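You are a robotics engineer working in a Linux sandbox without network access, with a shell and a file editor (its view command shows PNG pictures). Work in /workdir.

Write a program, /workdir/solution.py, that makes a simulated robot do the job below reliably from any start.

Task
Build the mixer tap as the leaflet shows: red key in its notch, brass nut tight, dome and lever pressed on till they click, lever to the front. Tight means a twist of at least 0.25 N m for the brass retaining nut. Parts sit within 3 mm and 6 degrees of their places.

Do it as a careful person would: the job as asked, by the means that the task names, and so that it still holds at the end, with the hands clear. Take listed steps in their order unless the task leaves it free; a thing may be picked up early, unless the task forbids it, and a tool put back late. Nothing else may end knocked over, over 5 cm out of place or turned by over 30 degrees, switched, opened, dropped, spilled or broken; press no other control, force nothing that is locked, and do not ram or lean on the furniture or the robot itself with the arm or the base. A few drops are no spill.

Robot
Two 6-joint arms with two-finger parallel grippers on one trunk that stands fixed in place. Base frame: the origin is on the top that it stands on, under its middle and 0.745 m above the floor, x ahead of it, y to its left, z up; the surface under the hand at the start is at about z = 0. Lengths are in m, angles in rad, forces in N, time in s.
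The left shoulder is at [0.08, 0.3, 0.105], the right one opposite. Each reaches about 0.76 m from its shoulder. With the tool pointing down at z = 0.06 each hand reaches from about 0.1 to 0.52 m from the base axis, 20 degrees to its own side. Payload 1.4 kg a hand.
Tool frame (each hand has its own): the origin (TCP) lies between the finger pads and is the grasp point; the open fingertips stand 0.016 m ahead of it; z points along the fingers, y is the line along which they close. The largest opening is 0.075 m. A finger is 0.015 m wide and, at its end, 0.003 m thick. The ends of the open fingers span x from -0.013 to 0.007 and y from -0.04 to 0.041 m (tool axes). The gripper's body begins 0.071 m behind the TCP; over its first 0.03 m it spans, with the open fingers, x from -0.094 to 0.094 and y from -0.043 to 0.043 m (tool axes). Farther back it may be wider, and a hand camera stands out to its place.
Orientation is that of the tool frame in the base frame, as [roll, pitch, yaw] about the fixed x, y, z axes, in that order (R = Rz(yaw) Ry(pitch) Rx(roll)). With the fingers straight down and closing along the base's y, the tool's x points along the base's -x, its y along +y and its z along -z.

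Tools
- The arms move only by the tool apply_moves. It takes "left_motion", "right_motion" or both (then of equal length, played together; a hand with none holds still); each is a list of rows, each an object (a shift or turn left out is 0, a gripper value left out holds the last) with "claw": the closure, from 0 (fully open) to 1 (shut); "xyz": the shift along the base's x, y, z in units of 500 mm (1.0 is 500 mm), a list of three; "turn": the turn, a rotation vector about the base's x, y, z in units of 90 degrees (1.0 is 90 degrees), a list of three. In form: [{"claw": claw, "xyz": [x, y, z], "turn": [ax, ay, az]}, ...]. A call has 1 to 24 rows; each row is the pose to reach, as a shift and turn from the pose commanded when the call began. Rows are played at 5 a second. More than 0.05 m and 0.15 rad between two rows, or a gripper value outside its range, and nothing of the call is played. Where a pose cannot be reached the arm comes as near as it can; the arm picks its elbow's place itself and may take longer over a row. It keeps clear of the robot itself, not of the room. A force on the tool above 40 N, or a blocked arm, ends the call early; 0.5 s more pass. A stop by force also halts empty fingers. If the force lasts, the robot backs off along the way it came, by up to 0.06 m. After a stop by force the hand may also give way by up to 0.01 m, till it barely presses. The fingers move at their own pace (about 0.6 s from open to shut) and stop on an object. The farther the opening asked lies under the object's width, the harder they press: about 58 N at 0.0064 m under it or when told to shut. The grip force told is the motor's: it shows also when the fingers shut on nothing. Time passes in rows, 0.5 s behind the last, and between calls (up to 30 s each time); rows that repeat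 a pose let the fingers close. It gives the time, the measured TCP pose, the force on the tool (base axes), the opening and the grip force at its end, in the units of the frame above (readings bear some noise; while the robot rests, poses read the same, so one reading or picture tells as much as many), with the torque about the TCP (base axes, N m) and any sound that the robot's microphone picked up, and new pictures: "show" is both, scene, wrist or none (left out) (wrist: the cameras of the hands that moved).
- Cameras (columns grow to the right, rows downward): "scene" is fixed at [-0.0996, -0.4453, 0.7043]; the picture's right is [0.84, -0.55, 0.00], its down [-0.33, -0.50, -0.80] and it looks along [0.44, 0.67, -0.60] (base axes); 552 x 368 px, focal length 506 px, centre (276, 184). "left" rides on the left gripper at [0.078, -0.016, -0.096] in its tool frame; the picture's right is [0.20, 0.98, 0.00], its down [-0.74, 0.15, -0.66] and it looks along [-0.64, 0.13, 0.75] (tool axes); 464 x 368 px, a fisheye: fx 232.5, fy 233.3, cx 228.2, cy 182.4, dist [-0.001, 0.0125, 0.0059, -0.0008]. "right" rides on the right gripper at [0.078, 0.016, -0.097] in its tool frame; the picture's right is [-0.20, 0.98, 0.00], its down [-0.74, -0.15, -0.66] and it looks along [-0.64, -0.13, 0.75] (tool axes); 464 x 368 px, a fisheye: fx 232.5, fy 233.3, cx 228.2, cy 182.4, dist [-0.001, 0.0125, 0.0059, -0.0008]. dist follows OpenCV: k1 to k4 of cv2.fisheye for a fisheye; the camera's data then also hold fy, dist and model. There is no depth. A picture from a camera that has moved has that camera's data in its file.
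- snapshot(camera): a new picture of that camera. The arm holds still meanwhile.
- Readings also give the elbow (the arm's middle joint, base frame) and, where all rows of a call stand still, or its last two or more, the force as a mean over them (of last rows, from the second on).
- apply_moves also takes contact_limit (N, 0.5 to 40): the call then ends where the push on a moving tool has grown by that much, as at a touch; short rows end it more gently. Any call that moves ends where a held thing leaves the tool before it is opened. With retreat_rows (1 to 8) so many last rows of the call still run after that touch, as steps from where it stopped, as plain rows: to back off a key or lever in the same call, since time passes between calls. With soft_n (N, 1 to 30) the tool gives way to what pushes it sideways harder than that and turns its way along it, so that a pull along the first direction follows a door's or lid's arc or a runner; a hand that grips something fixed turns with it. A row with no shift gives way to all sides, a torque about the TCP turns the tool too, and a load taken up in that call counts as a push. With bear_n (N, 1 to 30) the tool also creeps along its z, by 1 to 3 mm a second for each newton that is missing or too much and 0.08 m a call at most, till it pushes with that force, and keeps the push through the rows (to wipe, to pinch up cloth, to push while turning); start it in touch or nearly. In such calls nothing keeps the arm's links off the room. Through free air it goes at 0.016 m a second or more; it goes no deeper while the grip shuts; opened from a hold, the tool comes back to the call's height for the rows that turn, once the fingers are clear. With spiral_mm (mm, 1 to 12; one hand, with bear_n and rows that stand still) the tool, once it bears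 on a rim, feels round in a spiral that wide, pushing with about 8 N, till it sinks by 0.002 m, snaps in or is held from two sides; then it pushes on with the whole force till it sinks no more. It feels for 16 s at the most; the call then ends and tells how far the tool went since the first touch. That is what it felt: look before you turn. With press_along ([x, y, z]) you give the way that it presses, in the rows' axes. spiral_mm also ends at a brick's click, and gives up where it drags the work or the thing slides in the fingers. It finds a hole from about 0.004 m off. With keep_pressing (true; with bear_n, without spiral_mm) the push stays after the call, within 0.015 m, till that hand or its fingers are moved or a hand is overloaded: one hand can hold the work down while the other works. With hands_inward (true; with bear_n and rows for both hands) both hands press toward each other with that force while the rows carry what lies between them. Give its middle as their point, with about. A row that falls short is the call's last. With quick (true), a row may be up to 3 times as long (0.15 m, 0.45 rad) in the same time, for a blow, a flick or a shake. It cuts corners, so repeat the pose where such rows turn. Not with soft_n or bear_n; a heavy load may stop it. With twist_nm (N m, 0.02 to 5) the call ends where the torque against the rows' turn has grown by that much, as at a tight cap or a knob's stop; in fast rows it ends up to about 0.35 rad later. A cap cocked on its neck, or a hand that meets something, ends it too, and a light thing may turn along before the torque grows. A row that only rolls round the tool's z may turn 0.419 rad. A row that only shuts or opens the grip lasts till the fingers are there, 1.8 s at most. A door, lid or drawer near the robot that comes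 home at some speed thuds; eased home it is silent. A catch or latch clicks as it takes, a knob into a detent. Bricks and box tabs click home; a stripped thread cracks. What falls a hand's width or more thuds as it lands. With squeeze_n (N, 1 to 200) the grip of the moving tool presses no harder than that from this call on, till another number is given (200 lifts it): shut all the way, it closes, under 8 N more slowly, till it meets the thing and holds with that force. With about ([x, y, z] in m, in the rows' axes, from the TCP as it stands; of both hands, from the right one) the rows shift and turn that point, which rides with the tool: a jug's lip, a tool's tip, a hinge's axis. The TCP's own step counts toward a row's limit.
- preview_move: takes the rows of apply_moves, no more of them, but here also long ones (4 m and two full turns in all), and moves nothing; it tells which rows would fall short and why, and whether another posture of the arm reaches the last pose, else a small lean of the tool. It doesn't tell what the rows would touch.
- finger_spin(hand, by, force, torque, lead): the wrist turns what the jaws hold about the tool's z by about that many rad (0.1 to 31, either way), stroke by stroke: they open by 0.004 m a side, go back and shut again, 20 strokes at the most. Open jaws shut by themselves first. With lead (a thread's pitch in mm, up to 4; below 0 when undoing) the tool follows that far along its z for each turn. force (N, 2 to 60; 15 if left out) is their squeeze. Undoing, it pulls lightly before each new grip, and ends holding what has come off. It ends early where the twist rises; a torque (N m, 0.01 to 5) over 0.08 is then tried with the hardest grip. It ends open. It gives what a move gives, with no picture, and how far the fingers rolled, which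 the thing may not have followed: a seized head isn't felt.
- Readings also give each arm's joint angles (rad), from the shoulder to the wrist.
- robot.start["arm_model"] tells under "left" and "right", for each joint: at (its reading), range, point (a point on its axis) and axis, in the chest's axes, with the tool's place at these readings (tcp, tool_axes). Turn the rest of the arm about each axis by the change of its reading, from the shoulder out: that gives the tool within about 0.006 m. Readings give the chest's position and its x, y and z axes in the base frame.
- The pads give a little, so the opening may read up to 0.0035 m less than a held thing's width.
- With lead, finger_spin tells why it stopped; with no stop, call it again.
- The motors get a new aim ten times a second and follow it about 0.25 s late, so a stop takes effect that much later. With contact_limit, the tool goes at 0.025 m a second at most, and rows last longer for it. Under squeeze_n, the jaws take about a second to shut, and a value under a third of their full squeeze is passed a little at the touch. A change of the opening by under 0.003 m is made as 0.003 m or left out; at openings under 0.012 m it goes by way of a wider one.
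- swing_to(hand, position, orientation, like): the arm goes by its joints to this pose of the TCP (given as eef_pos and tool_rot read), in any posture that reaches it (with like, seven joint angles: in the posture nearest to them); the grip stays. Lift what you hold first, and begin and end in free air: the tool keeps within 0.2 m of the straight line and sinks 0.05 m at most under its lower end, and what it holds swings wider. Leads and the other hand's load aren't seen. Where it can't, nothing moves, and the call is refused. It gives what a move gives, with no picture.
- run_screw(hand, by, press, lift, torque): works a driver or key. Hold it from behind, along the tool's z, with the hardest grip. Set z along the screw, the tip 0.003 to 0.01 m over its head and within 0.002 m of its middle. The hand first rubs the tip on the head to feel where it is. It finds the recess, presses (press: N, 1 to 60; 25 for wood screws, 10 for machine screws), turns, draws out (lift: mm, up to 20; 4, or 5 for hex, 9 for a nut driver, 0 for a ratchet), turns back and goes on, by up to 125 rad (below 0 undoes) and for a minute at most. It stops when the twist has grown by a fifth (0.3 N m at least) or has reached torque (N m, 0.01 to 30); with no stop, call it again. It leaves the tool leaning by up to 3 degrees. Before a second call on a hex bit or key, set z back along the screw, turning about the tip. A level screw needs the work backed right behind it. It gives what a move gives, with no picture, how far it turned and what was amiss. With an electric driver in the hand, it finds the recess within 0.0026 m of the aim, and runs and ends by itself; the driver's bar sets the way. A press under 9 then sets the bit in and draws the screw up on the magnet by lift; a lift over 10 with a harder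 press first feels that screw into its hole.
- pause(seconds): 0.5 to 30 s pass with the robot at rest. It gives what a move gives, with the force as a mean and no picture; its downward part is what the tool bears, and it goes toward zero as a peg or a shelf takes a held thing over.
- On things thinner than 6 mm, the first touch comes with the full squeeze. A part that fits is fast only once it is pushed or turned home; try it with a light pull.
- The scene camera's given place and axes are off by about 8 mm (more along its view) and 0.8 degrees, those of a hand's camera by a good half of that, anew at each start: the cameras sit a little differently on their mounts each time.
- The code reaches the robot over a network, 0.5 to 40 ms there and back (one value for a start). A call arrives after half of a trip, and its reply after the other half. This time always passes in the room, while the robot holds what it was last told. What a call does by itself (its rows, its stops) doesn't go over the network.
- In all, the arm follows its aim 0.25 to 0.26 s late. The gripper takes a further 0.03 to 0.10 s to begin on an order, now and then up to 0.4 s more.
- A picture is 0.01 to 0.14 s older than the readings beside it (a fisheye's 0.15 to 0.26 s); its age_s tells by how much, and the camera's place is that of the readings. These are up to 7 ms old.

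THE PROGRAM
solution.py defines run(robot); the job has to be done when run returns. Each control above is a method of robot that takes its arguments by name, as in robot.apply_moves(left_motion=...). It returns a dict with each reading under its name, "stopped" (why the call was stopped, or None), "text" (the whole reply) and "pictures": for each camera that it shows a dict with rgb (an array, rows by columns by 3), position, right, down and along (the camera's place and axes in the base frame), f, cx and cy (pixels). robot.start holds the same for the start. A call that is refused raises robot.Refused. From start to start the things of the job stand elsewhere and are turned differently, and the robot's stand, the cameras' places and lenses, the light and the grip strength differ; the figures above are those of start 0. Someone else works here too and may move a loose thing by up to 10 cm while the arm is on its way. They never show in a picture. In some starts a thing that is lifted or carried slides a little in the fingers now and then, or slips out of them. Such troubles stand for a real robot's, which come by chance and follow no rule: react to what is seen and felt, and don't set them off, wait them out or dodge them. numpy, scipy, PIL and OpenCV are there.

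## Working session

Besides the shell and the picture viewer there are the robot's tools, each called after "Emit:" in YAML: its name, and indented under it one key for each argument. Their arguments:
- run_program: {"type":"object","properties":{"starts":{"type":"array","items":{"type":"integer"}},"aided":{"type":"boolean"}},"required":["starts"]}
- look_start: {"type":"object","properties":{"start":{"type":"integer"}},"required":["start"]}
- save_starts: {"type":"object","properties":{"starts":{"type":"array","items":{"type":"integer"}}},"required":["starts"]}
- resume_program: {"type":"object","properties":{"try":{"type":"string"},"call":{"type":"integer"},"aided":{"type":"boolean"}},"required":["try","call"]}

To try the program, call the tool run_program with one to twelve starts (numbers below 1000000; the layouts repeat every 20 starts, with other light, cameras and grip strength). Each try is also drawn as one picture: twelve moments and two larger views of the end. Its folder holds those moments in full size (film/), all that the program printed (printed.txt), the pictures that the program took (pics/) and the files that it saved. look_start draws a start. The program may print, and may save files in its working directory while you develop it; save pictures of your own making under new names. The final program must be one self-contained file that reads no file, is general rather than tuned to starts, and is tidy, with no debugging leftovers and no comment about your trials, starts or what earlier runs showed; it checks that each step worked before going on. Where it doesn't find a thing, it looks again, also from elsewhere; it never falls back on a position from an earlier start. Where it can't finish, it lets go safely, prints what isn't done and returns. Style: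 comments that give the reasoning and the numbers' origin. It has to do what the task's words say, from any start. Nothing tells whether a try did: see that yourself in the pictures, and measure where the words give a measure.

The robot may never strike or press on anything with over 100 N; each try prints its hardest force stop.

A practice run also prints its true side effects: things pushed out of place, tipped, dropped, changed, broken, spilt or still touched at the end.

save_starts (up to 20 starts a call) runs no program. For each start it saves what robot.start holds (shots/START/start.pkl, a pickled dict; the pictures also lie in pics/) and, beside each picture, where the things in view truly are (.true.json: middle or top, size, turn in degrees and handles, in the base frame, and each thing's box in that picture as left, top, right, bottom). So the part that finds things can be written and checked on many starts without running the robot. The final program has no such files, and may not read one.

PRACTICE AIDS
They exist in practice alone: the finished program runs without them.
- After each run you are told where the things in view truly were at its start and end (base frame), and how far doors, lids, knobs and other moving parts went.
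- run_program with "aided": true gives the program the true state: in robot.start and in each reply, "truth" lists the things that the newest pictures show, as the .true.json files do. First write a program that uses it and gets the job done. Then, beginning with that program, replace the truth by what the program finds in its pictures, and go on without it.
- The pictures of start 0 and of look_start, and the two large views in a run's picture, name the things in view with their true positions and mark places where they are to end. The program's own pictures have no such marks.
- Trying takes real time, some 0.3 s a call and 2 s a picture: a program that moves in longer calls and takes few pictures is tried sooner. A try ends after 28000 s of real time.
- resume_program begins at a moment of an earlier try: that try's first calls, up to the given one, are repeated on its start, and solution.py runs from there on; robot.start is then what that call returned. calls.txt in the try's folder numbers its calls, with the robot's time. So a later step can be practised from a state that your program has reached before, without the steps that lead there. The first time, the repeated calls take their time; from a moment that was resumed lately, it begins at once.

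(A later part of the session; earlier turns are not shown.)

```bash
cd /workdir && cat src/10_math.py src/20_view.py src/30_parts.py
```

```text
import collections
import copy
import functools
import itertools

import cv2
import numpy as np
from scipy.spatial.transform import Rotation

MM = 0.001
DEG = np.pi / 180
UP = np.array([0.0, 0.0, 1.0])


class Setback(Exception):
    """A step did not work out; the text says what was seen or felt."""


# ---------------------------------------------------------------- poses
# A pose is a 4 x 4 matrix. All helpers also take stacks of them.

def pose_of(position=(0, 0, 0), rotation=None):
    position = np.asarray(position, float)
    rotation = np.eye(3) if rotation is None else rotation
    pose = np.zeros(np.broadcast_shapes(position.shape[:-1], rotation.shape[:-2]) + (4, 4))
    pose[..., :3, :3], pose[..., :3, 3], pose[..., 3, 3] = rotation, position, 1
    return pose


def shift(x=0.0, y=0.0, z=0.0):
    return pose_of(np.stack(np.broadcast_arrays(x, y, z), -1))


def turn(axis, angle):
    """The pose that turns about x (0), y (1) or z (2)."""
    i, j = (axis + 1) % 3, (axis + 2) % 3
    pose = np.tile(np.eye(4), np.shape(angle) + (1, 1))
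    pose[..., i, i] = pose[..., j, j] = np.cos(angle)
    pose[..., j, i], pose[..., i, j] = np.sin(angle), -np.sin(angle)
    return pose


def twist(values):
    """The pose for a shift (first three values) and a rotation vector."""
    values = np.asarray(values, float)
    return pose_of(values[:3], cv2.Rodrigues(values[3:].copy())[0])


def inverse(pose):
    return np.linalg.inv(pose)


def carry(pose, points):
    return np.asarray(points, float) @ np.swapaxes(pose[..., :3, :3], -1, -2) + pose[..., None, :3, 3] \
        if np.ndim(points) > 1 else pose[..., :3, :3] @ np.asarray(points, float) + pose[..., :3, 3]


def gap(start, goal):
    """Shift and rotation vector from one pose to another, in base axes."""
    spin = Rotation.from_matrix(goal[:3, :3] @ start[:3, :3].T).as_rotvec()
    return np.r_[goal[:3, 3] - start[:3, 3], spin]


def moved(pose, change):
    """The pose after a change as gap() gives it."""
    return pose_of(pose[:3, 3] + change[:3], twist(change)[:3, :3] @ pose[:3, :3])


def blend(start, goal, steps):
    change = gap(start, goal)
    return np.array([moved(start, change * k / steps) for k in range(1, steps + 1)])


def yaw_of(pose):
    return np.arctan2(pose[1, 0] - pose[0, 1], pose[0, 0] + pose[1, 1])


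def lean_of(pose):
    return np.arccos(np.clip(pose[2, 2], -1, 1))


def wrap(angle):
    return (angle + np.pi) % (2 * np.pi) - np.pi


def unit(vectors):
    return vectors / (np.linalg.norm(vectors, axis=-1, keepdims=True) + 1e-12)


def length(vectors):
    return np.linalg.norm(vectors, axis=-1)


# ---------------------------------------------------------------- arm kinematics
# Link sizes and joint ranges are those of robot.start["arm_model"], with the
# angles counted from the posture "upper arm upright, fingers straight down".

FINGERS_DOWN = turn(1, np.pi)
SHOULDER = np.array([0.02, 0.0, 0.105])
UPPER_ARM = 0.264
FOREARM = np.array([0.245, 0.0, 0.06])
WRIST_DROP = 0.074
WRIST_TO_TCP = np.array([0.044, 0.0, 0.1663])
JOINT_LOW = np.array([-2.58, -1.536, -1.536, -3.107, -1.536, -2.059])
JOINT_HIGH = np.array([2.58, 2.059, 1.483, -0.035, 1.536, 2.059])


def links(foot, joints):
    """Poses of the five joints from the shoulder on, and of the tool, at these angles."""
    q = np.moveaxis(np.asarray(joints, float), -1, 0)
    shoulder = shift(*foot) @ turn(2, q[0]) @ shift(*SHOULDER) @ turn(1, q[1])
    elbow = shoulder @ shift(z=UPPER_ARM) @ turn(1, q[2])
    pitch = elbow @ shift(*FOREARM) @ turn(1, q[3])
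    side = pitch @ shift(z=-WRIST_DROP) @ turn(0, q[4])
    roll = side @ turn(2, q[5])
    return shoulder, elbow, pitch, side, roll, roll @ FINGERS_DOWN @ shift(*WRIST_TO_TCP)


def tool_at(foot, joints):
    return links(foot, joints)[-1]


def weight_torques(joints):
    """Roughly what the arm's weight loads each joint with (N m): 7 N each at elbow, wrist and hand."""
    frames = links(np.zeros(3), joints)
    weights = [frames[1][..., :3, 3], frames[2][..., :3, 3], carry(frames[5], (-0.02, 0, -0.11))]
    torques = np.zeros(np.shape(joints))
    for k, axis in enumerate((1, 1, 1, 0, 2)):
        for centre in weights[min(k, 2):]:
            torques[..., k + 1] += 7 * (np.cross(UP, centre - frames[k][..., :3, 3]) * frames[k][..., :3, axis]).sum(-1)
    return torques


def jacobian(joints, point):
    """Shift of a point (from the foot) and turn of the tool for each joint's turn."""
    frames = (np.eye(4),) + links(np.zeros(3), joints)
    axes = np.array([frame[:3, axis] for frame, axis in zip(frames, (2, 1, 1, 1, 0, 2))])
    return np.hstack([np.cross(axes, point - np.array(frames)[:6, :3, 3]), axes]).T


def joints_for(foot, tool):
    """Joint angles (elbow up) for a tool pose; NaN where it is too far away."""
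    centre = carry(tool, -WRIST_TO_TCP) - foot
    swing = np.arctan2(centre[..., 1], centre[..., 0])
    r = turn(2, -swing) @ tool @ FINGERS_DOWN
    pitch = np.arctan2(r[..., 0, 2], r[..., 2, 2])
    side = -np.arcsin(np.clip(r[..., 1, 2], -1, 1))
    roll = np.arctan2(r[..., 1, 0], r[..., 1, 1])
    out = np.hypot(centre[..., 0], centre[..., 1]) + WRIST_DROP * np.sin(pitch) - SHOULDER[0]
    high = centre[..., 2] + WRIST_DROP * np.cos(pitch) - SHOULDER[2]
    fore = length(FOREARM)
    with np.errstate(invalid="ignore"):
        bend = np.arccos((out ** 2 + high ** 2 - UPPER_ARM ** 2 - fore ** 2) / (2 * UPPER_ARM * fore))
    lift = np.arctan2(out, high) - np.arctan2(fore * np.sin(bend), UPPER_ARM + fore * np.cos(bend))
    elbow = bend - np.arctan2(FOREARM[0], FOREARM[2])
    return np.stack([swing, lift, elbow, pitch - lift - elbow, side, roll], -1)


def joint_room(joints):
    """Least distance of any joint from its end stop; negative where out of reach."""
    return np.nan_to_num(np.minimum(joints - JOINT_LOW, JOINT_HIGH - joints).min(-1), nan=-1.0)


def leaning(heading, lean):
    """Tool orientation whose fingers lean from straight down toward a heading.

    The jaws then close level, and the camera looks from the near side.
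    """
    return turn(2, heading) @ turn(1, -np.asarray(lean)) @ FINGERS_DOWN


# ---------------------------------------------------------------- pictures

class View:
    """A picture with the best known pose of its camera (axes: right, down, along)."""

    def __init__(self, picture):
        self.rgb = np.asarray(picture["rgb"])
        self.focal = np.array([picture["f"], picture.get("fy", picture["f"])])
        self.centre = np.array([picture["cx"], picture["cy"]])
        self.bend = np.r_[picture["dist"][::-1], 1] if picture.get("model") == "fisheye" else None
        u, _, v = np.linalg.svd(np.column_stack([picture[k] for k in ("right", "down", "along")]))
        self.pose = pose_of(picture["position"], u @ v)
        self.hand = self.reading = self.opening = self.tool = None

        # Brightness and two colour differences, doubled: brass and bare board
        # often differ in colour alone.
        red, green, blue = np.moveaxis(cv2.GaussianBlur(self.rgb.astype(np.float32), (0, 0), 0.6), -1, 0)
        grey = (red + green + blue) / 3
        self.tones = np.dstack([grey, red - green, (red + green) / 2 - blue])
        self.in_frame = np.ones(grey.shape, np.uint8)
        if self.bend is not None:
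            rows, columns = np.indices(grey.shape)
            self.in_frame[np.hypot(columns - self.centre[0], rows - self.centre[1]) > self.focal[0] * 1.02] = 0
        self.clear = self.in_frame

    @property
    def eye(self):
        return self.pose[:3, 3]

    def project(self, points):
        local = (np.asarray(points, float) - self.eye) @ self.pose[:3, :3]
        if self.bend is None:
            return self.centre + self.focal * local[..., :2] / np.maximum(local[..., 2:], 1e-6)
        across = length(local[..., :2]) + 1e-12
        angle = np.minimum(np.arctan2(across, local[..., 2]), 1.7)
        return self.centre + self.focal * local[..., :2] * (angle * np.polyval(self.bend, angle ** 2) / across)[..., None]

    def own_rays(self, pixels):
        """Unit rays through pixels, in the camera's axes."""
        flat = (np.asarray(pixels, float) - self.centre) / self.focal
        if self.bend is None:
            return unit(np.concatenate([flat, np.ones_like(flat[..., :1])], -1))
        seen = angle = length(flat)[..., None] + 1e-12
        for _ in range(5):
            angle = seen / np.polyval(self.bend, angle ** 2)
        return np.concatenate([flat * np.sin(angle) / seen, np.cos(angle)], -1)

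    def rays(self, pixels):
        return self.own_rays(pixels) @ self.pose[:3, :3].T

    def on_level(self, pixels, height):
        """Where the rays through pixels meet the level plane at this height."""
        rays = self.rays(pixels)
        return self.eye + rays * (height - self.eye[2]) / np.minimum(rays[..., 2:], -1e-3)

    def shows(self, pixels, mask=None):
        return sample(self.clear if mask is None else mask, pixels, cv2.INTER_NEAREST) > 0


def sample(image, pixels, how=cv2.INTER_LINEAR):
    """The image's values at an array of pixels; zero outside it."""
    flat = np.asarray(pixels, np.float32).reshape(-1, 2)
    count = len(flat)
    # cv2.remap wants a map with sides under 32768.
    grid = np.zeros((count // 1024 + 1, 1024, 2), np.float32)
    grid.reshape(-1, 2)[:count] = flat
    values = cv2.remap(image, grid, None, how)
    return values.reshape((-1,) + image.shape[2:])[:count].reshape(np.shape(pixels)[:-1] + image.shape[2:])


# ---------------------------------------------------------------- shapes
# Every solid gives its contours as seen from an eye (points and directions)
# and tells how far points lie from it.

class Lathe:
    """A solid of revolution about z, from a closed anticlockwise profile.

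    The profile's corners are (radius, height) in mm; those with a third
    entry are sharp and show as rings.
    """

    CELL, MARGIN = 0.25, 20

    def __init__(self, profile, pose=None):
        self.pose = np.eye(4) if pose is None else pose
        corners = np.array([corner[:2] for corner in profile], float)
        sharp = [len(corner) > 2 for corner in profile]
        self.rings = corners[sharp] * MM
        sides = np.roll(corners, -1, 0) - corners
        normals = unit(np.column_stack([sides[:, 1], -sides[:, 0]]))
        smooth = unit(normals + np.roll(normals, 1, 0))
        self.walls = []
        for k, side in enumerate(sides):
            following = (k + 1) % len(sides)
            first = normals[k] if sharp[k] else smooth[k]
            last = normals[k] if sharp[following] else smooth[following]
            if max(first[0], last[0]) > 0.05:
                part = np.linspace(0, 1, int(length(side) / 1.5) + 2)[:, None]
                self.walls.append(((corners[k] + part * side) * MM, unit(first + part * (last - first))))
        self.low = corners[:, 1].min() - self.MARGIN
        cells = np.round((corners - [0, self.low]) / self.CELL).astype(np.int32)
        section = np.zeros(cells.max(0)[::-1] + int(self.MARGIN / self.CELL), np.uint8)
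        cv2.fillPoly(section, [cells], 1)
        self.field = (cv2.distanceTransform(1 - section, cv2.DIST_L2, 5)
                      - cv2.distanceTransform(section, cv2.DIST_L2, 5)) * self.CELL * MM

    def contours(self, eye, spacing):
        points, directions = [np.zeros((0, 3))], [np.zeros((0, 3))]
        for radius, height in self.rings:
            angle = np.linspace(0, 2 * np.pi, max(8, int(2 * np.pi * radius / spacing)), endpoint=False)
            points.append(np.column_stack([radius * np.cos(angle), radius * np.sin(angle), np.full_like(angle, height)]))
            directions.append(np.column_stack([-np.sin(angle), np.cos(angle), 0 * angle]))
        away, bearing = np.hypot(eye[0], eye[1]) + 1e-9, np.arctan2(eye[1], eye[0])
        for places, normals in self.walls:
            # The outline is where the surface's normal is square to the line
            # of sight. Solve for the angle on a fine profile, then thin it out.
            fine = np.linspace(0, len(places) - 1, 12 * len(places))
            r, h, nr, nh = (np.interp(fine, np.arange(len(places)), v) for v in (*places.T, *normals.T))
            cosine = (nr * r + nh * (h - eye[2])) / (np.maximum(nr, 1e-6) * away)
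            r, h, nr, nh, cosine = (v[np.abs(cosine) <= 1] for v in (r, h, nr, nh, cosine))
            for hand in (-1, 1) if len(r) > 1 else ():
                angle = bearing + hand * np.arccos(cosine)
                point = np.column_stack([r * np.cos(angle), r * np.sin(angle), h])
                normal = np.column_stack([nr * np.cos(angle), nr * np.sin(angle), nh])
                direction = unit(np.cross(normal, point - eye))
                run = np.r_[0, np.cumsum(np.abs((np.diff(point, axis=0) * direction[1:]).sum(1)))]
                keep = np.unique(np.searchsorted(run, np.arange(spacing / 2, run[-1], spacing)))
                points.append(point[keep])
                directions.append(direction[keep])
        return np.vstack(points), np.vstack(directions)

    def distance(self, points):
        cells = np.stack([np.hypot(points[..., 0], points[..., 1]) / MM, points[..., 2] / MM - self.low], -1) / self.CELL
        within = np.clip(cells, 0, np.array(self.field.shape[::-1]) - 1)
        return sample(self.field, within, cv2.INTER_NEAREST) + length(cells - within) * self.CELL * MM


class Block:
    """A box between two corners (mm); its edges stop short of rounded corners."""

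    def __init__(self, low, high, pose=None, rounded=0.0):
        self.pose = np.eye(4) if pose is None else pose
        self.low, self.high, self.rounded = np.array(low) * MM, np.array(high) * MM, rounded * MM

    def contours(self, eye, spacing):
        points, directions = [], []
        for axis in range(2 if self.rounded else 3):
            first, last = self.low[axis] + self.rounded, self.high[axis] - self.rounded
            count = max(1, int(round((last - first) / spacing)))
            for sides in itertools.product((self.low, self.high), repeat=2):
                edge = np.empty((count, 3))
                edge[:, axis] = first + (np.arange(count) + 0.5) * (last - first) / count
                for side, other in zip(sides, ((axis + 1) % 3, (axis + 2) % 3)):
                    edge[:, other] = side[other]
                points.append(edge)
                directions.append(np.tile(np.eye(3)[axis], (count, 1)))
        return np.vstack(points), np.vstack(directions)

    def distance(self, points):
        beyond = np.maximum(self.low - points, points - self.high)
        return length(np.maximum(beyond, 0)) + np.minimum(beyond.max(-1), 0)


def rod(start, end, radius):
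    """A round bar between two points (mm) whose ends do not show."""
    start, end = np.array(start, float), np.array(end, float)
    along = unit(end - start)
    size = length(end - start)
    axes = np.column_stack([[1, 0, 0], np.cross(along, [1, 0, 0]), along])
    bar = Lathe([(0, 0), (radius, 0, 1), (radius, size, 1), (0, size)], pose_of(start * MM, axes))
    bar.rings = []
    return bar


def placed(shape, pose):
    """The same solids, moved to a pose."""
    solids = [copy.copy(solid) for solid in shape]
    for solid in solids:
        solid.pose = pose @ solid.pose
    return solids


def distance_to(shape, points):
    """How far points (in the shape's axes) lie from its solids; negative inside."""
    return np.min([solid.distance(carry(inverse(solid.pose), points)) for solid in shape], 0)


def seen_contours(shape, eye, spacing, hiding=()):
    """The contours of a list of solids that an eye can see, in the shape's axes.

    hiding lists other shapes, with their poses in these axes.
    """
    points, directions = [], []
    for solid in shape:
        own, along = solid.contours(carry(inverse(solid.pose), eye), spacing)
        points.append(carry(solid.pose, own))
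        directions.append(along @ solid.pose[:3, :3].T)
    points, directions = np.vstack(points), np.vstack(directions)
    # Step toward the eye: finely near by, where the walls are thin.
    steps = np.r_[np.arange(1, 60, 1.2), np.arange(60, 200, 4)] * MM
    sight = points[:, None] + unit(eye - points)[:, None] * np.minimum(steps, length(eye - points)[:, None])[..., None]
    hidden = distance_to(shape, sight).min(1) < -0.6 * MM
    for other, pose in hiding:
        hidden |= distance_to(other, carry(inverse(pose), sight)).min(1) < -0.6 * MM
    return points[~hidden], directions[~hidden]


# ---------------------------------------------------------------- fitting contours to edges

STEP_PX = 0.5


def across_contours(view, points, directions, place, mask=None):
    """The contour points that the view shows, their pixels, and the normals there."""
    pixels = view.project(place(points))
    along = view.project(place(points + directions * 1e-4)) - pixels
    keep = view.shows(pixels, mask) & (length(along) > 0.005)
    return points[keep], pixels[keep], unit(along[keep])[:, ::-1] * [1, -1]


def edge_peaks(view, pixels, normals, reach, mask=None):
    """Edges across a contour: their offsets (px) and their strengths (0 to 1)."""
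    offsets = np.arange(-reach - 1.5, reach + 1.51, STEP_PX)
    line = pixels[:, None] + normals[:, None] * offsets[:, None]
    along = np.column_stack([-normals[:, 1], normals[:, 0]])[:, None]
    strips = np.array([sample(view.tones, line + k * along) for k in (-2, -1, 0, 1, 2)])
    tones = strips.mean(0)
    across = length(tones[:, 2:] - tones[:, :-2])
    # An edge that runs the contour's way changes across it, not along it.
    lengthwise = length(strips[3:].mean(0) - strips[:2].mean(0))[:, 1:-1] / 3
    slope = np.maximum(across - 0.7 * lengthwise, 0) / (tones[:, 1:-1, 0] + 25)
    before, here, after = slope[:, :-2], slope[:, 1:-1], slope[:, 2:]
    peak = (here > before) & (here >= after) & view.shows(line[:, 2:-2], mask)
    fine = np.clip(0.5 * (before - after) / np.minimum(before - 2 * here + after, -1e-9), -0.5, 0.5)
    # Grain gives slopes of about 0.01, so 0.035 counts as half an edge.
    return offsets[2:-2] + fine * STEP_PX, peak * here ** 2 / (here ** 2 + 0.035 ** 2)


def match_edges(offsets, strengths, slopes, centre, spread, rng, tolerance=0.6):
    """The parameters that lay contour points on edges, and how well each then lies.

    A point moves by slopes @ x pixels. The parameters are scaled so that their
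    prior is a unit normal about centre; they are searched within spread of 0.
    """
    order = np.argsort(-strengths, 1)[:, :max(4, offsets.shape[1] // 7)]
    grid = np.arange(offsets.min() - 2, offsets.max() + 2, STEP_PX)
    offsets, strengths = np.take_along_axis(offsets, order, 1), np.take_along_axis(strengths, order, 1)
    rows = np.arange(len(slopes))
    x, scatter = np.zeros(len(centre)), np.eye(len(centre)) * spread ** 2
    widest = np.percentile(length(slopes), 75) * spread
    # Random search, narrowing as the edges are blurred less.
    for blur in np.geomspace(max(widest / 3, 0.8), 0.8, 6) if widest > 0.8 else ():
        table = (strengths[:, None] * np.exp(-0.5 * ((grid[:, None] - offsets[:, None]) / blur) ** 2)).max(2)
        trials = np.vstack([x, rng.multivariate_normal(x, scatter, 250 * len(x))])
        cells = np.clip(np.rint((trials @ slopes.T - grid[0]) / STEP_PX), 0, len(grid) - 1).astype(int)
        score = table[rows, cells].sum(1) - ((trials - centre) ** 2).sum(1)
        best = trials[np.argsort(-score)[:10 * len(x)]]
        x, scatter = best[0], np.atleast_2d(np.cov(best.T)) * 1.5 + np.eye(len(x)) * 1e-4
    # Then least squares on the nearest edges. Neighbouring points share their
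    # errors, so each counts as if it were good to only 1.5 px.
    for blur in np.geomspace(1.0, tolerance, 8):
        support = strengths * np.exp(-0.5 * ((offsets - (slopes @ x)[:, None]) / blur) ** 2)
        nearest = support.argmax(1)
        weighted = slopes.T * support[rows, nearest] / 1.5 ** 2
        x = np.linalg.solve(weighted @ slopes + np.eye(len(x)), weighted @ offsets[rows, nearest] + centre)
    return x, support[rows, nearest]


def fit_contours(views, contours, place, size, start=None, rounds=3, spread=1.0, whole_frame=False):
    """Fit size parameters (each with a unit normal prior) to the edges in views.

    contours(view, x) gives the points and directions to be matched, and
    place(view, x, points) puts such points into the base frame. Returns the
    parameters and the support (0 to 1) of each point, view by view.
    """
    rng = np.random.default_rng(0)
    x = np.zeros(size) if start is None else np.array(start, float)
    for _ in range(rounds):
        seen = []
        for view in views:
            points, pixels, normals = across_contours(view, *contours(view, x), lambda p: place(view, x, p),
                                                      view.in_frame if whole_frame else None)
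            slopes = np.column_stack([((view.project(place(view, x + 1e-3 * e, points)) - pixels) * normals).sum(1)
                                      for e in np.eye(size)]) / 1e-3
            seen.append((pixels, normals, slopes))
        slopes = np.vstack([entry[2] for entry in seen])
        if len(slopes) < 10:
            return x, [np.zeros(0) for _ in views]
        reach = np.ceil(np.clip(2.5 * spread * np.percentile(length(slopes), 90), 3, 40))
        peaks = [edge_peaks(view, pixels, normals, reach, view.in_frame if whole_frame else None)
                 for view, (pixels, normals, _) in zip(views, seen)]
        step, support = match_edges(*(np.vstack(part) for part in zip(*peaks)), slopes, -x, spread, rng)
        x = x + step
        spread *= 0.3
    return x, np.split(support, np.cumsum([len(entry[0]) for entry in seen])[:-1])


def fit_shape(views, shape, guess, doubt, hiding=(), rider=None, heading=0.0, spacing_px=2.5):
    """The pose of a shape near a guess, and the share of its contours that show.

    doubt gives how far off the guess may be: three shifts and three turns in
    the shape's own axes (turned by heading about its z), zero for what is
    known. If the shape rides on something, rider(view) gives that thing's
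    pose and the guess is relative to it.
    """
    basis = np.kron(np.eye(2), turn(2, heading)[:3, :3]) @ np.diag(doubt)[:, np.flatnonzero(doubt)]

    def pose_in(view, x):
        return (np.eye(4) if rider is None else rider(view)) @ guess @ twist(basis @ x)

    def contours(view, x):
        back = inverse(pose_in(view, x))
        eye = carry(back, view.eye)
        return seen_contours(shape, eye, spacing_px * length(eye) / view.focal[0],
                             [(other, back @ pose) for other, pose in hiding])

    x, support = fit_contours(views, contours, lambda view, x, points: carry(pose_in(view, x), points),
                              basis.shape[1])
    support = np.concatenate(support)
    return guess @ twist(basis @ x), support.sum() / max(len(support), 30)


# ---------------------------------------------------------------- the parts
# Sizes in mm, measured in close pictures. A part's origin is the middle of its
# underside and its front (tube, key, blade) points along -y. The tap's origin
# is the middle of the brass body's upper rim, its notch toward -y.

BOARD_Z = 9 * MM
RIM_Z = 144 * MM
SLAB = [Block((-125, -130.3, -133), (125, 39.7, -105), rounded=12)]
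BODY = [Lathe([(0, -105), (28.4, -105, 1), (28.4, -102), (26.5, -100), (26.5, -77, 1), (20.8, -77, 1), (20.8, -15, 1),
               (20.7, -0.4, 1), (18, -0.4, 1), (18, -35, 1), (0, -35)])]


class Part:
    """A loose part: its shape, where the pads take it and how it goes onto the tap.

    width       across the place where the pads take it
    tip         height of the pads' ends on it
    entry       height of its underside over the rim where it first can meet the tap
    snug        the same where it is past every edge that it could hang on
    seat        the same where it is home
    push        the most force (N) that it is pressed with
    bulk        balls (x, y, z, radius) that cover it
    limb        the solids that stick out of it and that the fingers must miss
    crown       opening and height at which fingertips can press on it from above
    """

    def __init__(self, name, shape, width, tip, entry, snug, seat, push, bulk, limb=(), crown=None):
        self.name, self.shape, self.limb, self.push = name, shape + list(limb), list(limb), push
        self.width, self.tip, self.entry, self.snug, self.seat = np.array([width, tip, entry, snug, seat]) * MM
        self.gape = self.width + 19 * MM        # opening of the jaws on their way to it
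        self.bulk = np.array(bulk) * MM
        self.crown = None if crown is None else np.array(crown) * MM
        self.keyed = len(self.shape) > 1


SPOUT = Part("spout", [Lathe([(21.45, 0, 1), (25.6, 0, 1), (25.6, 59.5, 1), (21.45, 59.5, 1)])],
             width=51, tip=17, entry=0, snug=-10, seat=-74.5, push=10,
             bulk=[(0, 0, 18, 29), (0, 0, 40, 29), (0, -178, 58, 13), (0, -172, 79, 13)]
             + [(0, -y, 16 + 0.42 * y, 12) for y in range(40, 160, 16)],
             limb=[rod((0, -27, 29), (0, -155, 82), 9), rod((0, -178, 80), (0, -178, 52), 9)])
# Taken by the flats of its stem, so that the jaws themselves set the key's direction.
CARTRIDGE = Part("cartridge", [Lathe([(0, 0), (17.6, 0, 1), (17.6, 9, 1), (17.6, 34, 1), (11.6, 34, 1), (11.6, 49, 1), (0, 49)]),
                               Block((-4, -4.9, 49), (4, 4.9, 66.5)), Block((-2.8, -20.3, 22), (2.8, -17, 32))],
                 width=9, tip=52, entry=0, snug=-8, seat=-35, push=30, bulk=[(0, 0, 17, 23), (0, 0, 50, 17)])
NUT = Part("nut", [Lathe([(21.3, 0, 1), (23.7, 0, 1), (23.7, 13.2, 1), (11.8, 13.2, 1), (11.8, 10.2, 1), (21.3, 10.2)])],
           width=48, tip=5.5, entry=22, snug=-0.5, seat=-10, push=6,
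           bulk=[(x, y, 8, 13) for x in (-10, 10) for y in (-10, 10)])
DOME = Part("dome", [Lathe([(24.8, 0, 1), (27.7, 0, 1), (27.7, 14.5), (27, 17.5), (25, 21), (21.3, 24.3), (17, 26.7),
                            (12.4, 28, 1), (12.4, 19.7, 1), (24.8, 17)])],
            width=55, tip=7, entry=14, snug=-5, seat=-15, push=22, crown=(28, 27.5),
            bulk=[(x, y, 15, 17) for x in (-10, 10) for y in (-10, 10)])
# Chrome walls mirror the board and hardly show; the two dots and the blade's flat top do.
BLADE = shift(0, -20 * MM, 21.6 * MM) @ turn(0, -0.073)
LEVER = Part("lever", [Lathe([(0, 0), (20.3, 0, 1), (20.3, 18), (19.5, 23), (14, 24.9), (7, 25.7), (0, 26)])]
             + [Lathe([(0, 25), (2.45, 25), (2.45, 26, 1), (0, 26)], shift(x * MM)) for x in (-5.15, 5.15)],
             width=40, tip=9, entry=32, snug=24, seat=18, push=22, crown=(12, 26),
             bulk=[(0, 0, 16, 21)] + [(0, -y, 20 + 0.075 * y, 11) for y in range(30, 100, 13)],
             limb=[Block((-7.3, -80.3, -2.3), (7.3, 4.2, 2.3), BLADE), Block((-8.5, -81.5, -0.5), (8.5, 6, 0.5), BLADE)])
PARTS = [SPOUT, CARTRIDGE, NUT, DOME, LEVER]

# The kit board (origin: the middle of its top, x ahead) with its rests, and the
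# leaflet that leans back just behind it.
BOARD = [Block((-155, -420, -9), (155, 420, 0))]
MAT = [Block((-115, -135, 0), (75, 135, 2))]
RESTS = [Lathe([(0, 0), (19.5, 0, 1), (19.5, 15, 1), (0, 15)], shift(60 * MM, 250 * MM)),
         Block((-76, 230, 0), (-64, 270, 55)), Block((-96, -230, 0), (-84, -190, 20))]
LEAFLET = [Block((0, -600, -50), (300, 600, 340), shift(162 * MM) @ turn(1, 25 * DEG))]
# The table and the camera's pole. Table and board count as 4 mm lower than they
# are, for fingertips may come that much nearer to them than to other things.
ROOM = [Block((-500, -900, -100), (900, 900, -4)), Block((-100, -50, 0), (50, 50, 700))]
KIT = placed(BOARD, shift(z=-4 * MM)) + RESTS + LEAFLET
```

```bash
cd /workdir && cat src/40_calib.py src/50_rig.py src/60_survey.py
```

```text
# ---------------------------------------------------------------- the hands' true places
# The motors' readings are off by about a degree a joint and the cameras sit
# up to a centimetre from their given places. Both are measured from pictures.

# Edges of one finger as its camera sees them (mm, tool axes, y from the pad
# outward), each with the number of points to match.
FINGER_EDGES = [((-12, 0, 4.6), (-43.5, 0, -40.5), 24), ((-12, 0, 4.6), (-4.9, 0, 12.4), 2),
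                ((-4.9, 0, 12.4), (8.3, 0.3, 16), 2), ((8.3, 0.3, 16), (7.8, 6.2, -14.8), 10),
                ((7.8, 6.2, -14.8), (8.8, 17.9, -45.5), 20), ((5.6, 0, 9.5), (11.4, 0, -50.5), 14)]
# The finger's end and its root as convex pieces, and the rail it runs on.
FINGER_PIECES = [[(8, 0, 16), (-5, 0, 12.5), (-12, 0, 4.6), (-26, 0, -15), (8, 6.2, -15), (8, 0, -15)],
                 [(-26, 0, -15), (8, 6.2, -15), (8, 0, -15), (-64, 0, -70), (13, 0, -72), (13, 30, -72), (9, 26, -60)]]
RAIL = list(itertools.product((-70, 20), (-62, 62), (-66, -140)))


def both_fingers(points, opening):
    return np.vstack([points + [0, opening / 2, 0], points * [1, -1, 1] - [0, opening / 2, 0]])


def pairs_between(corners, count):
    """Points on all lines between the corners (mm) of a convex piece."""
    part = np.linspace(0, 1, count)[:, None]
    return np.vstack([a + part * (b - a) for a, b in itertools.combinations(np.array(corners) * MM, 2)])


class Hand:
    """What is known of one arm: where its tool and camera truly are for a reading."""

    def __init__(self, side, start):
        self.side = side
        first_axis = np.array(start["arm_model"][side]["point"][0]) + start["chest position"]
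        self.foot = np.array([first_axis[0], first_axis[1], start["chest position"][2] - SHOULDER[2]])
        self.mount = inverse(self.reading(start)) @ View(start["pictures"][side]).pose
        self.offsets, self.give, self.base = np.zeros(6), np.zeros(6), np.eye(4)
        self.effort = np.zeros(6)       # joint torques with which it presses on something

    def reading(self, reply):
        rotation = Rotation.from_euler("xyz", reply[self.side + "_tool_rot"]).as_matrix()
        return pose_of(reply[self.side + "_eef_pos"], rotation)

    def joint_error(self, joints):
        """True minus read angles: fixed offsets, and flex under the arm's weight and effort."""
        return self.offsets + self.give * (weight_torques(joints) - self.effort)

    def true_links(self, joints):
        return [self.base @ frame for frame in links(self.foot, joints + self.joint_error(joints))]

    def true_tool(self, reading):
        return self.true_links(joints_for(self.foot, reading))[-1]

    def joints_to_reach(self, tool):
        """The joint readings at which the tool truly has this pose."""
        joints = joints_for(self.foot, inverse(self.base) @ tool)
        return joints - self.joint_error(joints - self.offsets)

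    def place(self, view):
        """Give a picture of this hand's camera its pose, and mask the fingers in it."""
        view.tool = self.true_tool(view.reading)
        view.pose = view.tool @ self.mount
        pieces = [pairs_between(RAIL, 12)]
        for piece in FINGER_PIECES:
            pieces += np.split(both_fingers(pairs_between(piece, 6), view.opening), 2)
        covered = np.zeros_like(view.in_frame)
        for piece in pieces:
            outline = cv2.convexHull(np.rint(view.project(carry(view.tool, piece))).astype(np.int32))
            cv2.fillConvexPoly(covered, outline, 1)
        view.clear = view.in_frame * (1 - cv2.dilate(covered, np.ones((5, 5), np.uint8)))

    def find_mount(self, views):
        """Shift the camera on its mount till the fingers' edges lie where the views show them."""
        points, directions = [], []
        for first, last, count in FINGER_EDGES:
            first, last = np.array(first) * MM, np.array(last) * MM
            points.append(first + (np.arange(count)[:, None] + 0.5) / count * (last - first))
            directions.append(np.tile(unit(last - first), (count, 1)))
        points, directions = np.vstack(points), np.vstack(directions)
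        for view in views:
            self.place(view)
        doubt = 6 * MM
        x, support = fit_contours(
            views, lambda view, x: (both_fingers(points, view.opening), both_fingers(directions, 0)),
            lambda view, x, places: carry(view.tool, places - x * doubt), 3, whole_frame=True)
        self.mount = shift(*x * doubt) @ self.mount
        for view in views:
            self.place(view)
        return np.concatenate(support).mean()


def features_of(view):
    """Rays (camera axes) and descriptors of the picture's distinctive spots."""
    grey = (255 * (view.tones[..., 0] / 255) ** 0.6).astype(np.uint8)
    grey = cv2.createCLAHE(2.0, (6, 6)).apply(grey)
    mask = cv2.erode(view.clear, np.ones((9, 9), np.uint8))
    spots, descriptors = cv2.SIFT_create(700, contrastThreshold=0.012).detectAndCompute(grey, mask)
    if len(spots) < 2:
        return np.zeros((2, 3)), np.zeros((2, 128))
    # OpenCV's SIFT works on a doubled picture and reports 0.25 px too much.
    return view.own_rays(np.array([spot.pt for spot in spots]) - 0.25), unit(np.sqrt(descriptors))


def matched_rays(views):
    """Rows of (view, other view, ray, other ray) that seem to show the same spot."""
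    features = [features_of(view) for view in views]
    rows = [np.zeros((0, 8))]
    for i, j in itertools.combinations(range(len(views)), 2):
        likeness = features[i][1] @ features[j][1].T
        best = likeness.argmax(1)
        second, first = np.sqrt(2.0001 - 2 * np.partition(likeness, -2, 1)[:, -2:].T)
        own = np.flatnonzero((likeness.argmax(0)[best] == np.arange(len(best))) & (first < 0.78 * second))
        a, b = features[i][0][own], features[j][0][best[own]]
        base = views[j].eye - views[i].eye
        skew = (np.cross(unit(base), a @ views[i].pose[:3, :3].T) * (b @ views[j].pose[:3, :3].T)).sum(1)
        keep = np.flatnonzero(np.abs(skew) < 0.15)
        if len(keep) >= 8 and length(base) > 0.02:
            keep = keep[np.argsort(first[own][keep])[:80]]
            rows.append(np.column_stack([np.tile([i, j], (len(keep), 1)), a[keep], b[keep]]))
    return np.vstack(rows)


# What is sought of an arm, as (usual value, scatter), measured on this robot:
# the six joints' offsets, their give (rad per N m), the camera's turn on its
# mount, and the shift and tilt of the arm's foot.
UNKNOWNS = np.vstack([np.array([(0, 0.7), (0, 0.8), (1.3, 0.8), (-0.7, 2.4), (0, 1.5), (0, 2)]) * DEG,
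                      [(0, 0), (0.0003, 0.0007), (0.0005, 0.002), (0.002, 0.007), (0.02, 0.008), (0.007, 0.02)],
                      np.array([(0, 0.35)] * 3) * DEG, np.array([(4.5, 12), (0, 4), (-1, 4)]) * MM,
                      np.array([(0, 0.3), (-1.2, 0.5), (0, 0)]) * DEG])
# In usual working postures the fingertips lie only some millimetres from their reading.
USUAL = joints_for(np.zeros(3), shift([0.24, 0.34, 0.3, 0.3], [0, 0, -0.15, 0.15], [0.04, 0.11, 0.08, 0.08]) @ FINGERS_DOWN)
TIP_DOUBT = np.array([4, 5, 3]) * MM
PLAY = 0.1 * DEG


def calibrate(hands, views):
    """Fit the arms' errors so that the rays to the same spot meet in all views.

    A camera turns about the fingertips, which find_mount has pinned, and each
    view has the play of the joints to itself. Returns the number of matches
    that then agree within a pixel.
    """
    spots = matched_rays(views)
    first, second = spots[:, :2].T.astype(int)
    mounts = [hand.mount for hand in hands]
    joints = np.array([joints_for(view.hand.foot, view.reading) for view in views])
    shared = len(hands) * len(UNKNOWNS)

    def cameras(x):
        poses = np.zeros((len(views), 4, 4))
        played = joints + x[shared:].reshape(-1, 6) * PLAY
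        for hand, mount, scaled in zip(hands, mounts, x[:shared].reshape(len(hands), -1)):
            hand.offsets, hand.give, swivel, stand = np.split(UNKNOWNS[:, 0] + scaled * UNKNOWNS[:, 1], [6, 12, 15])
            hand.mount = twist(np.r_[0, 0, 0, swivel]) @ mount
            hand.base = shift(*hand.foot) @ twist(stand) @ shift(*-hand.foot)
            own = np.array([view.hand is hand for view in views])
            poses[own] = hand.true_links(played[own])[-1] @ hand.mount
        return poses

    def misses(x):
        """By how many pixels the rays miss each other, then how far the fingertips are off."""
        poses = cameras(x)
        a = np.einsum("nij,nj->ni", poses[first, :3, :3], spots[:, 2:5])
        b = np.einsum("nij,nj->ni", poses[second, :3, :3], spots[:, 5:8])
        base = unit(poses[second, :3, 3] - poses[first, :3, 3])
        across_a, across_b = np.cross(base, a), np.cross(base, b)
        skew = (across_a * b).sum(1) / np.sqrt((across_a ** 2 + across_b ** 2).sum(1))
        tips = [(hand.true_links(USUAL)[-1] - tool_at(hand.foot, USUAL))[:, :3, 3] / TIP_DOUBT for hand in hands]
        return np.r_[skew * views[0].focal[0], np.ravel(tips)]

    x = np.zeros(shared + 6 * len(views))
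    # Gauss-Newton steps that heed a match less and less beyond a narrowing tolerance (px).
    for tolerance in (12, 8, 5, 3, 2, 1.4, 1, 0.6, 0.6):
        miss, step = misses(x), np.zeros(len(x))
        slopes = np.column_stack([misses(x + 1e-4 * e) - miss for e in np.eye(len(x))]) / 1e-4
        for _ in range(6):
            weights = np.ones(len(miss))
            weights[:len(spots)] = 1 / (tolerance ** 2 + (miss + slopes @ step)[:len(spots)] ** 2)
            weighted = slopes.T * weights
            step = -np.linalg.solve(weighted @ slopes + np.eye(len(x)), weighted @ miss + x)
        x = x + step
    agreeing = int((np.abs(misses(x)[:len(spots)]) < 1).sum())
    for view, pose in zip(views, cameras(x)):
        view.hand.place(view)
        view.pose, view.tool = pose, pose @ inverse(view.hand.mount)
    return agreeing


# ---------------------------------------------------------------- keeping clear

# Balls (x, y, z, radius in mm, tool axes) that cover one finger (y from its pad
# outward), and the gripper's body with its motor, the camera and its stalk.
FINGER_BALLS = np.array([(3, 2, 11, 5), (-4, 2, 8, 5), (3, 3, 1, 5), (-5, 3, 0, 5), (-12, 3, -3, 5), (1, 4, -12, 8),
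                         (-17, 3, -14, 7), (0, 8, -29, 11), (-24, 6, -29, 11), (-1, 12, -52, 17), (-36, 10, -52, 19)]) * MM
HAND_BALLS = np.array([(x, y, -93, 27) for x in (-68, -37, -6) for y in (-32, 0, 32)]
                      + [(-44, 0, -130, 45), (-44, 0, -170, 48), (25, 0, -118, 20), (55, 0, -112, 20),
                         (85, 16, -104, 24), (85, -16, -104, 24)]) * MM
LINK_RADIUS = 0.05


def hand_balls(opening):
    fingers = np.column_stack([both_fingers(FINGER_BALLS[:, :3], opening), np.tile(FINGER_BALLS[:, 3], 2)])
    return np.vstack([fingers, HAND_BALLS])


def arm_balls(hand, joints, opening, load=None):
    """Centres (base frame) and radii of balls that cover an arm and its load."""
    _, elbow, wrist, _, _, tool = hand.true_links(joints)
    own = hand_balls(opening) if load is None else np.vstack([hand_balls(opening), load])
    part = np.linspace(0, 1, 5)[:, None]
    forearm = elbow[..., None, :3, 3] * (1 - part) + wrist[..., None, :3, 3] * part
    return (np.concatenate([carry(tool, own[:, :3]), forearm], -2), np.r_[own[:, 3], np.full(len(part), LINK_RADIUS)])


def clearance(things, centres, radii):
    """The least distance between balls and things, given as (shape, pose)."""
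    least = np.full(centres.shape[:-2], np.inf)
    for shape, pose in things:
        least = np.minimum(least, (distance_to(shape, carry(inverse(pose), centres)) - radii).min(-1))
    return least


# ---------------------------------------------------------------- moving

OPEN = 0.075
JOINT_MARGIN = 0.07     # the command runs ahead of the sagging arm by about this much
STRETCHED = -0.85       # with a straighter elbow than this, that command may lie out of reach
STIFFNESS = np.array([80.0, 80, 80, 10, 10, 10])    # N m per rad that a joint lags, felt on a fixed thing


class Rig:
    """The robot, moved and read in true poses."""

    def __init__(self, robot):
        self.robot, self.reply = robot, robot.start
        self.hands = [Hand(side, robot.start) for side in ("left", "right")]
        self.rng = np.random.default_rng(0)
        self.lead = np.zeros(6)     # how far the command has run ahead of the joints since they last were free
        self.clicked = False

    def move(self, hand, rows, **options):
        """Play rows. False if they fell short or the twist limit ended them; any other stop is a setback."""
        try:
            self.reply = self.robot.apply_moves(**{hand.side + "_motion": rows}, **options)
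        except self.robot.Refused as refusal:
            raise Setback("a move was refused: %s" % refusal)
        self.clicked |= any(sound in str(self.reply.get("heard")) for sound in ("snap", "click"))
        stop = self.reply["stopped"]
        if not stop and "out of reach" not in self.reply["text"]:
            return True
        self.lead, hand.effort = np.zeros(6), np.zeros(6)
        if stop and "torque" not in stop:
            raise Setback(stop)
        return False

    def other(self, hand):
        return self.hands[hand is self.hands[0]]

    def tool(self, hand):
        return hand.true_tool(hand.reading(self.reply))

    def joints(self, hand):
        return joints_for(hand.foot, hand.reading(self.reply))

    def opening(self, hand):
        return self.reply[hand.side + "_gripper_width"]

    def force(self, hand):
        return np.array(self.reply[hand.side + "_contact_force"])

    def torque(self, hand):
        return np.array(self.reply[hand.side + "_moment"])

    def view_of(self, hand, picture):
        view = View(picture)
        view.hand, view.reading, view.opening = hand, hand.reading(self.reply), self.opening(hand)
        hand.place(view)
        return view

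    def look(self, hand):
        """A picture, after rows that stand still: it is a quarter second older than its reading."""
        self.move(hand, [{}] * 2, show="wrist")
        return self.view_of(hand, self.reply["pictures"][hand.side])

    def jaws(self, hand, opening, squeeze=200):
        self.move(hand, [{"claw": float(np.clip(1 - opening / OPEN, 0, 1))}] * 2, squeeze_n=squeeze)
        return self.opening(hand)

    def play(self, hand, path, **options):
        """Run through joint angles, one set a row.

        Rows count from the last command, and these are reckoned from the last
        reading: so whatever the arm lags behind its command is made up for.
        """
        poses = tool_at(hand.foot, np.asarray(path))
        origin = hand.reading(self.reply)
        for first in range(0, len(poses), 24):
            batch = poses[first:first + 24]
            changes = [gap(origin, pose) for pose in batch]
            rows = [{"xyz": list(change[:3] / 0.5), "turn": list(change[3:] / (90 * DEG))} for change in changes]
            if not self.move(hand, rows, **options):
                return False
            origin = batch[-1]
        self.lead = self.lead + path[-1] - self.joints(hand)
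        return True

    def follow(self, hand, tools, **options):
        """Run through tool poses, one a row."""
        path = hand.joints_to_reach(tools)
        if joint_room(path).min() < 0:
            raise Setback("the %s arm cannot reach along that way" % hand.side)
        return self.play(hand, path, **options)

    def glide(self, hand, goal, step=0.025):
        """Take the tool straight to a goal."""
        change = gap(self.tool(hand), goal)
        self.follow(hand, blend(self.tool(hand), goal, int(max(length(change[:3]) / step, length(change[3:]) / 0.12)) + 1))

    def settle(self, hand, goal, within=0.7 * MM):
        """Glide to a goal in free air and correct till friction has let the tool get there."""
        for share in (1, 1, 0.7, 0.7, 0.7):
            change = gap(self.tool(hand), goal)
            if length(change[:3] * [1, 1, 0.5]) < within and length(change[3:]) < 0.6 * DEG:
                break
            self.glide(hand, moved(self.tool(hand), change * share))
        self.lead = np.zeros(6)

    def bear(self, hand, goal, point, force=(0, 0, 0), torque=(0, 0, 0)):
        """Step toward a goal while bearing on a point with a force and a torque.

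        A command that merely lies beyond the work would tip the soft wrist and
        wedge the part. So each joint is led by just what its share of the load bends it.
        """
        joints = self.joints(hand)
        effort = jacobian(joints, point - hand.foot).T @ np.r_[force, torque]
        more, hand.effort = (effort - hand.effort) / STIFFNESS, effort
        aim = hand.joints_to_reach(goal) + more
        if not np.isfinite(aim).all():
            raise Setback("the %s arm cannot reach that far" % hand.side)
        aim = np.clip(aim + self.lead, JOINT_LOW + 0.04, JOINT_HIGH - 0.04) - self.lead
        self.play(hand, self.sweep(hand, joints, aim))

    def ease(self, hand):
        """Take the command back to where the arm is, so that it bears on nothing."""
        joints, hand.effort = self.joints(hand), np.zeros(6)
        self.play(hand, self.sweep(hand, joints, joints - self.lead))
        self.lead = np.zeros(6)

    def sweep(self, hand, start, goal):
        """Joint angles from start to goal, in steps that are short enough for rows."""
        tools = tool_at(hand.foot, np.linspace(start, goal, 13))
        steps = np.array([gap(a, b) for a, b in zip(tools, tools[1:])])
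        count = int(12 * max(length(steps[:, :3]).max() / 0.035, length(steps[:, 3:]).max() / 0.12)) + 1
        return np.linspace(start, goal, count + 1)[1:]

    def room(self, hand, joints, things, opening=None, load=None):
        """Clearance of an arm from things and from the other arm."""
        centres, radii = arm_balls(hand, joints, self.opening(hand) if opening is None else opening, load)
        idle = self.other(hand)
        others, sizes = (part[2 * len(FINGER_BALLS) - 1::2] for part in arm_balls(idle, self.joints(idle), OPEN))
        # The robot itself refuses to bring its arms within some centimetres.
        apart = (length(centres[..., ::3, None, :] - others) - sizes - radii[::3, None]).min((-1, -2)) - 0.05
        return np.minimum(clearance(things, centres, radii), apart)

    def way_to(self, hand, goal, things, load):
        """Joint angles from where the arm is to a goal, between which it keeps clear of things."""
        start = self.joints(hand)
        ends = self.room(hand, np.array([start, goal]), things, load=load)
        for spread in np.linspace(0, 1, 250):
            # Stops on the way are the ends, or what lies between, with the forearm raised.
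            parts = np.sort(self.rng.uniform(-0.3, 1.3, self.rng.integers(1, 3) if spread else 0)).clip(0, 1)
            stops = start + parts[:, None] * (goal - start) + self.rng.normal(size=(len(parts), 6)) * 0.3 * spread
            stops += np.outer(self.rng.uniform(0.1, 0.25 + 0.7 * spread, len(parts)), [0, -0.3, -0.8, 0.5, 0, 0])
            stops[:, 2] = np.maximum(stops[:, 2], STRETCHED)
            stops = [start, *np.clip(stops, JOINT_LOW + 0.12, JOINT_HIGH - 0.12), goal]
            path = np.vstack([np.linspace(a, b, 16) for a, b in zip(stops, stops[1:])])
            tcp = tool_at(hand.foot, path)[:, :3, 3]
            # Keep 25 mm off, or as much as the nearer end of the way allows.
            wanted = np.minimum(0.025, np.minimum(ends[0] + 0.3 * length(tcp - tcp[0]),
                                                  ends[1] + 0.3 * length(tcp - tcp[-1]))) - 0.002
            if (self.room(hand, path, things, load=load) >= wanted).all():
                return stops
        raise Setback("the %s arm finds no clear way" % hand.side)

    def travel(self, hand, goal, things, load=None):
        """Take the arm to joint angles, round whatever is in the way."""
        for _ in range(3):
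            way = self.way_to(hand, goal, things, load)
            self.play(hand, np.vstack([self.sweep(hand, a, b) for a, b in zip(way, way[1:])]))
            if np.abs(self.joints(hand) - goal).max() < 0.12:
                return
        raise Setback("the %s arm does not get where it is sent" % hand.side)


# ---------------------------------------------------------------- the first look round

# Postures of the left arm that keep the hand above 0.19 m, over the tallest
# part, and together show the whole board from several sides. The first is also
# where an idle arm waits, well off to its own side.
SURVEY = np.array([[0.69, -0.04, -0.13, -0.14, -0.28, -1.7], [-0.87, 0.08, -0.21, -0.18, 0.29, 0.61],
                   [-0.32, 0.21, -0.18, -0.6, -1.19, 1.28], [-0.11, 0.56, -0.73, -0.3, -0.95, 1.67],
                   [0.0, -0.1, -0.95, -0.13, -1.08, 1.29], [0.34, -0.16, -0.23, -0.22, 0.26, 1.66]])
MIRROR = np.array([-1, 1, 1, 1, -1, -1])
UNKNOWN = [([Block((-500, -900, -100), (900, 900, 150))], np.eye(4))]


def postures(hand):
    return SURVEY * (MIRROR if hand.side == "right" else 1)


def rise(rig, hand, height):
    """Take the TCP straight up, tipping the fingers outward as far as the arm needs."""
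    start = rig.tool(hand)
    out = np.arctan2(*(start[:2, 3] - hand.foot[:2])[::-1])
    axis = np.array([np.sin(out), -np.cos(out), 0])
    path, tip = [], 0.0
    for lift in np.linspace(0, height - start[2, 3], int((height - start[2, 3]) / 0.015) + 2)[1:]:
        tips = tip + np.arange(0, 0.13, 0.01)
        joints = hand.joints_to_reach(np.array([moved(start, np.r_[0, 0, lift, axis * t]) for t in tips]))
        best = np.argmax(np.minimum(joint_room(joints), JOINT_MARGIN))
        tip = tips[best]
        path.append(joints[best])
    rig.play(hand, path)


def retire(rig, hand, things):
    """Take an empty hand up and out of the way."""
    if np.abs(rig.joints(hand) - postures(hand)[0]).max() > 0.15:
        if rig.tool(hand)[2, 3] < 0.2:
            rise(rig, hand, 0.2)
        rig.travel(hand, postures(hand)[0], things)


def survey(rig, hands, things):
    """Pictures of the whole board from the cameras of these empty hands."""
    views = []
    for hand in hands:
        retire(rig, hand, things)
    for hand in hands:
        rig.jaws(hand, OPEN)
        for joints in np.roll(postures(hand), -1, 0):
            if rig.room(hand, joints, things) > 0.01:
                rig.travel(hand, joints, things)
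                views.append(rig.look(hand))
    return views
```

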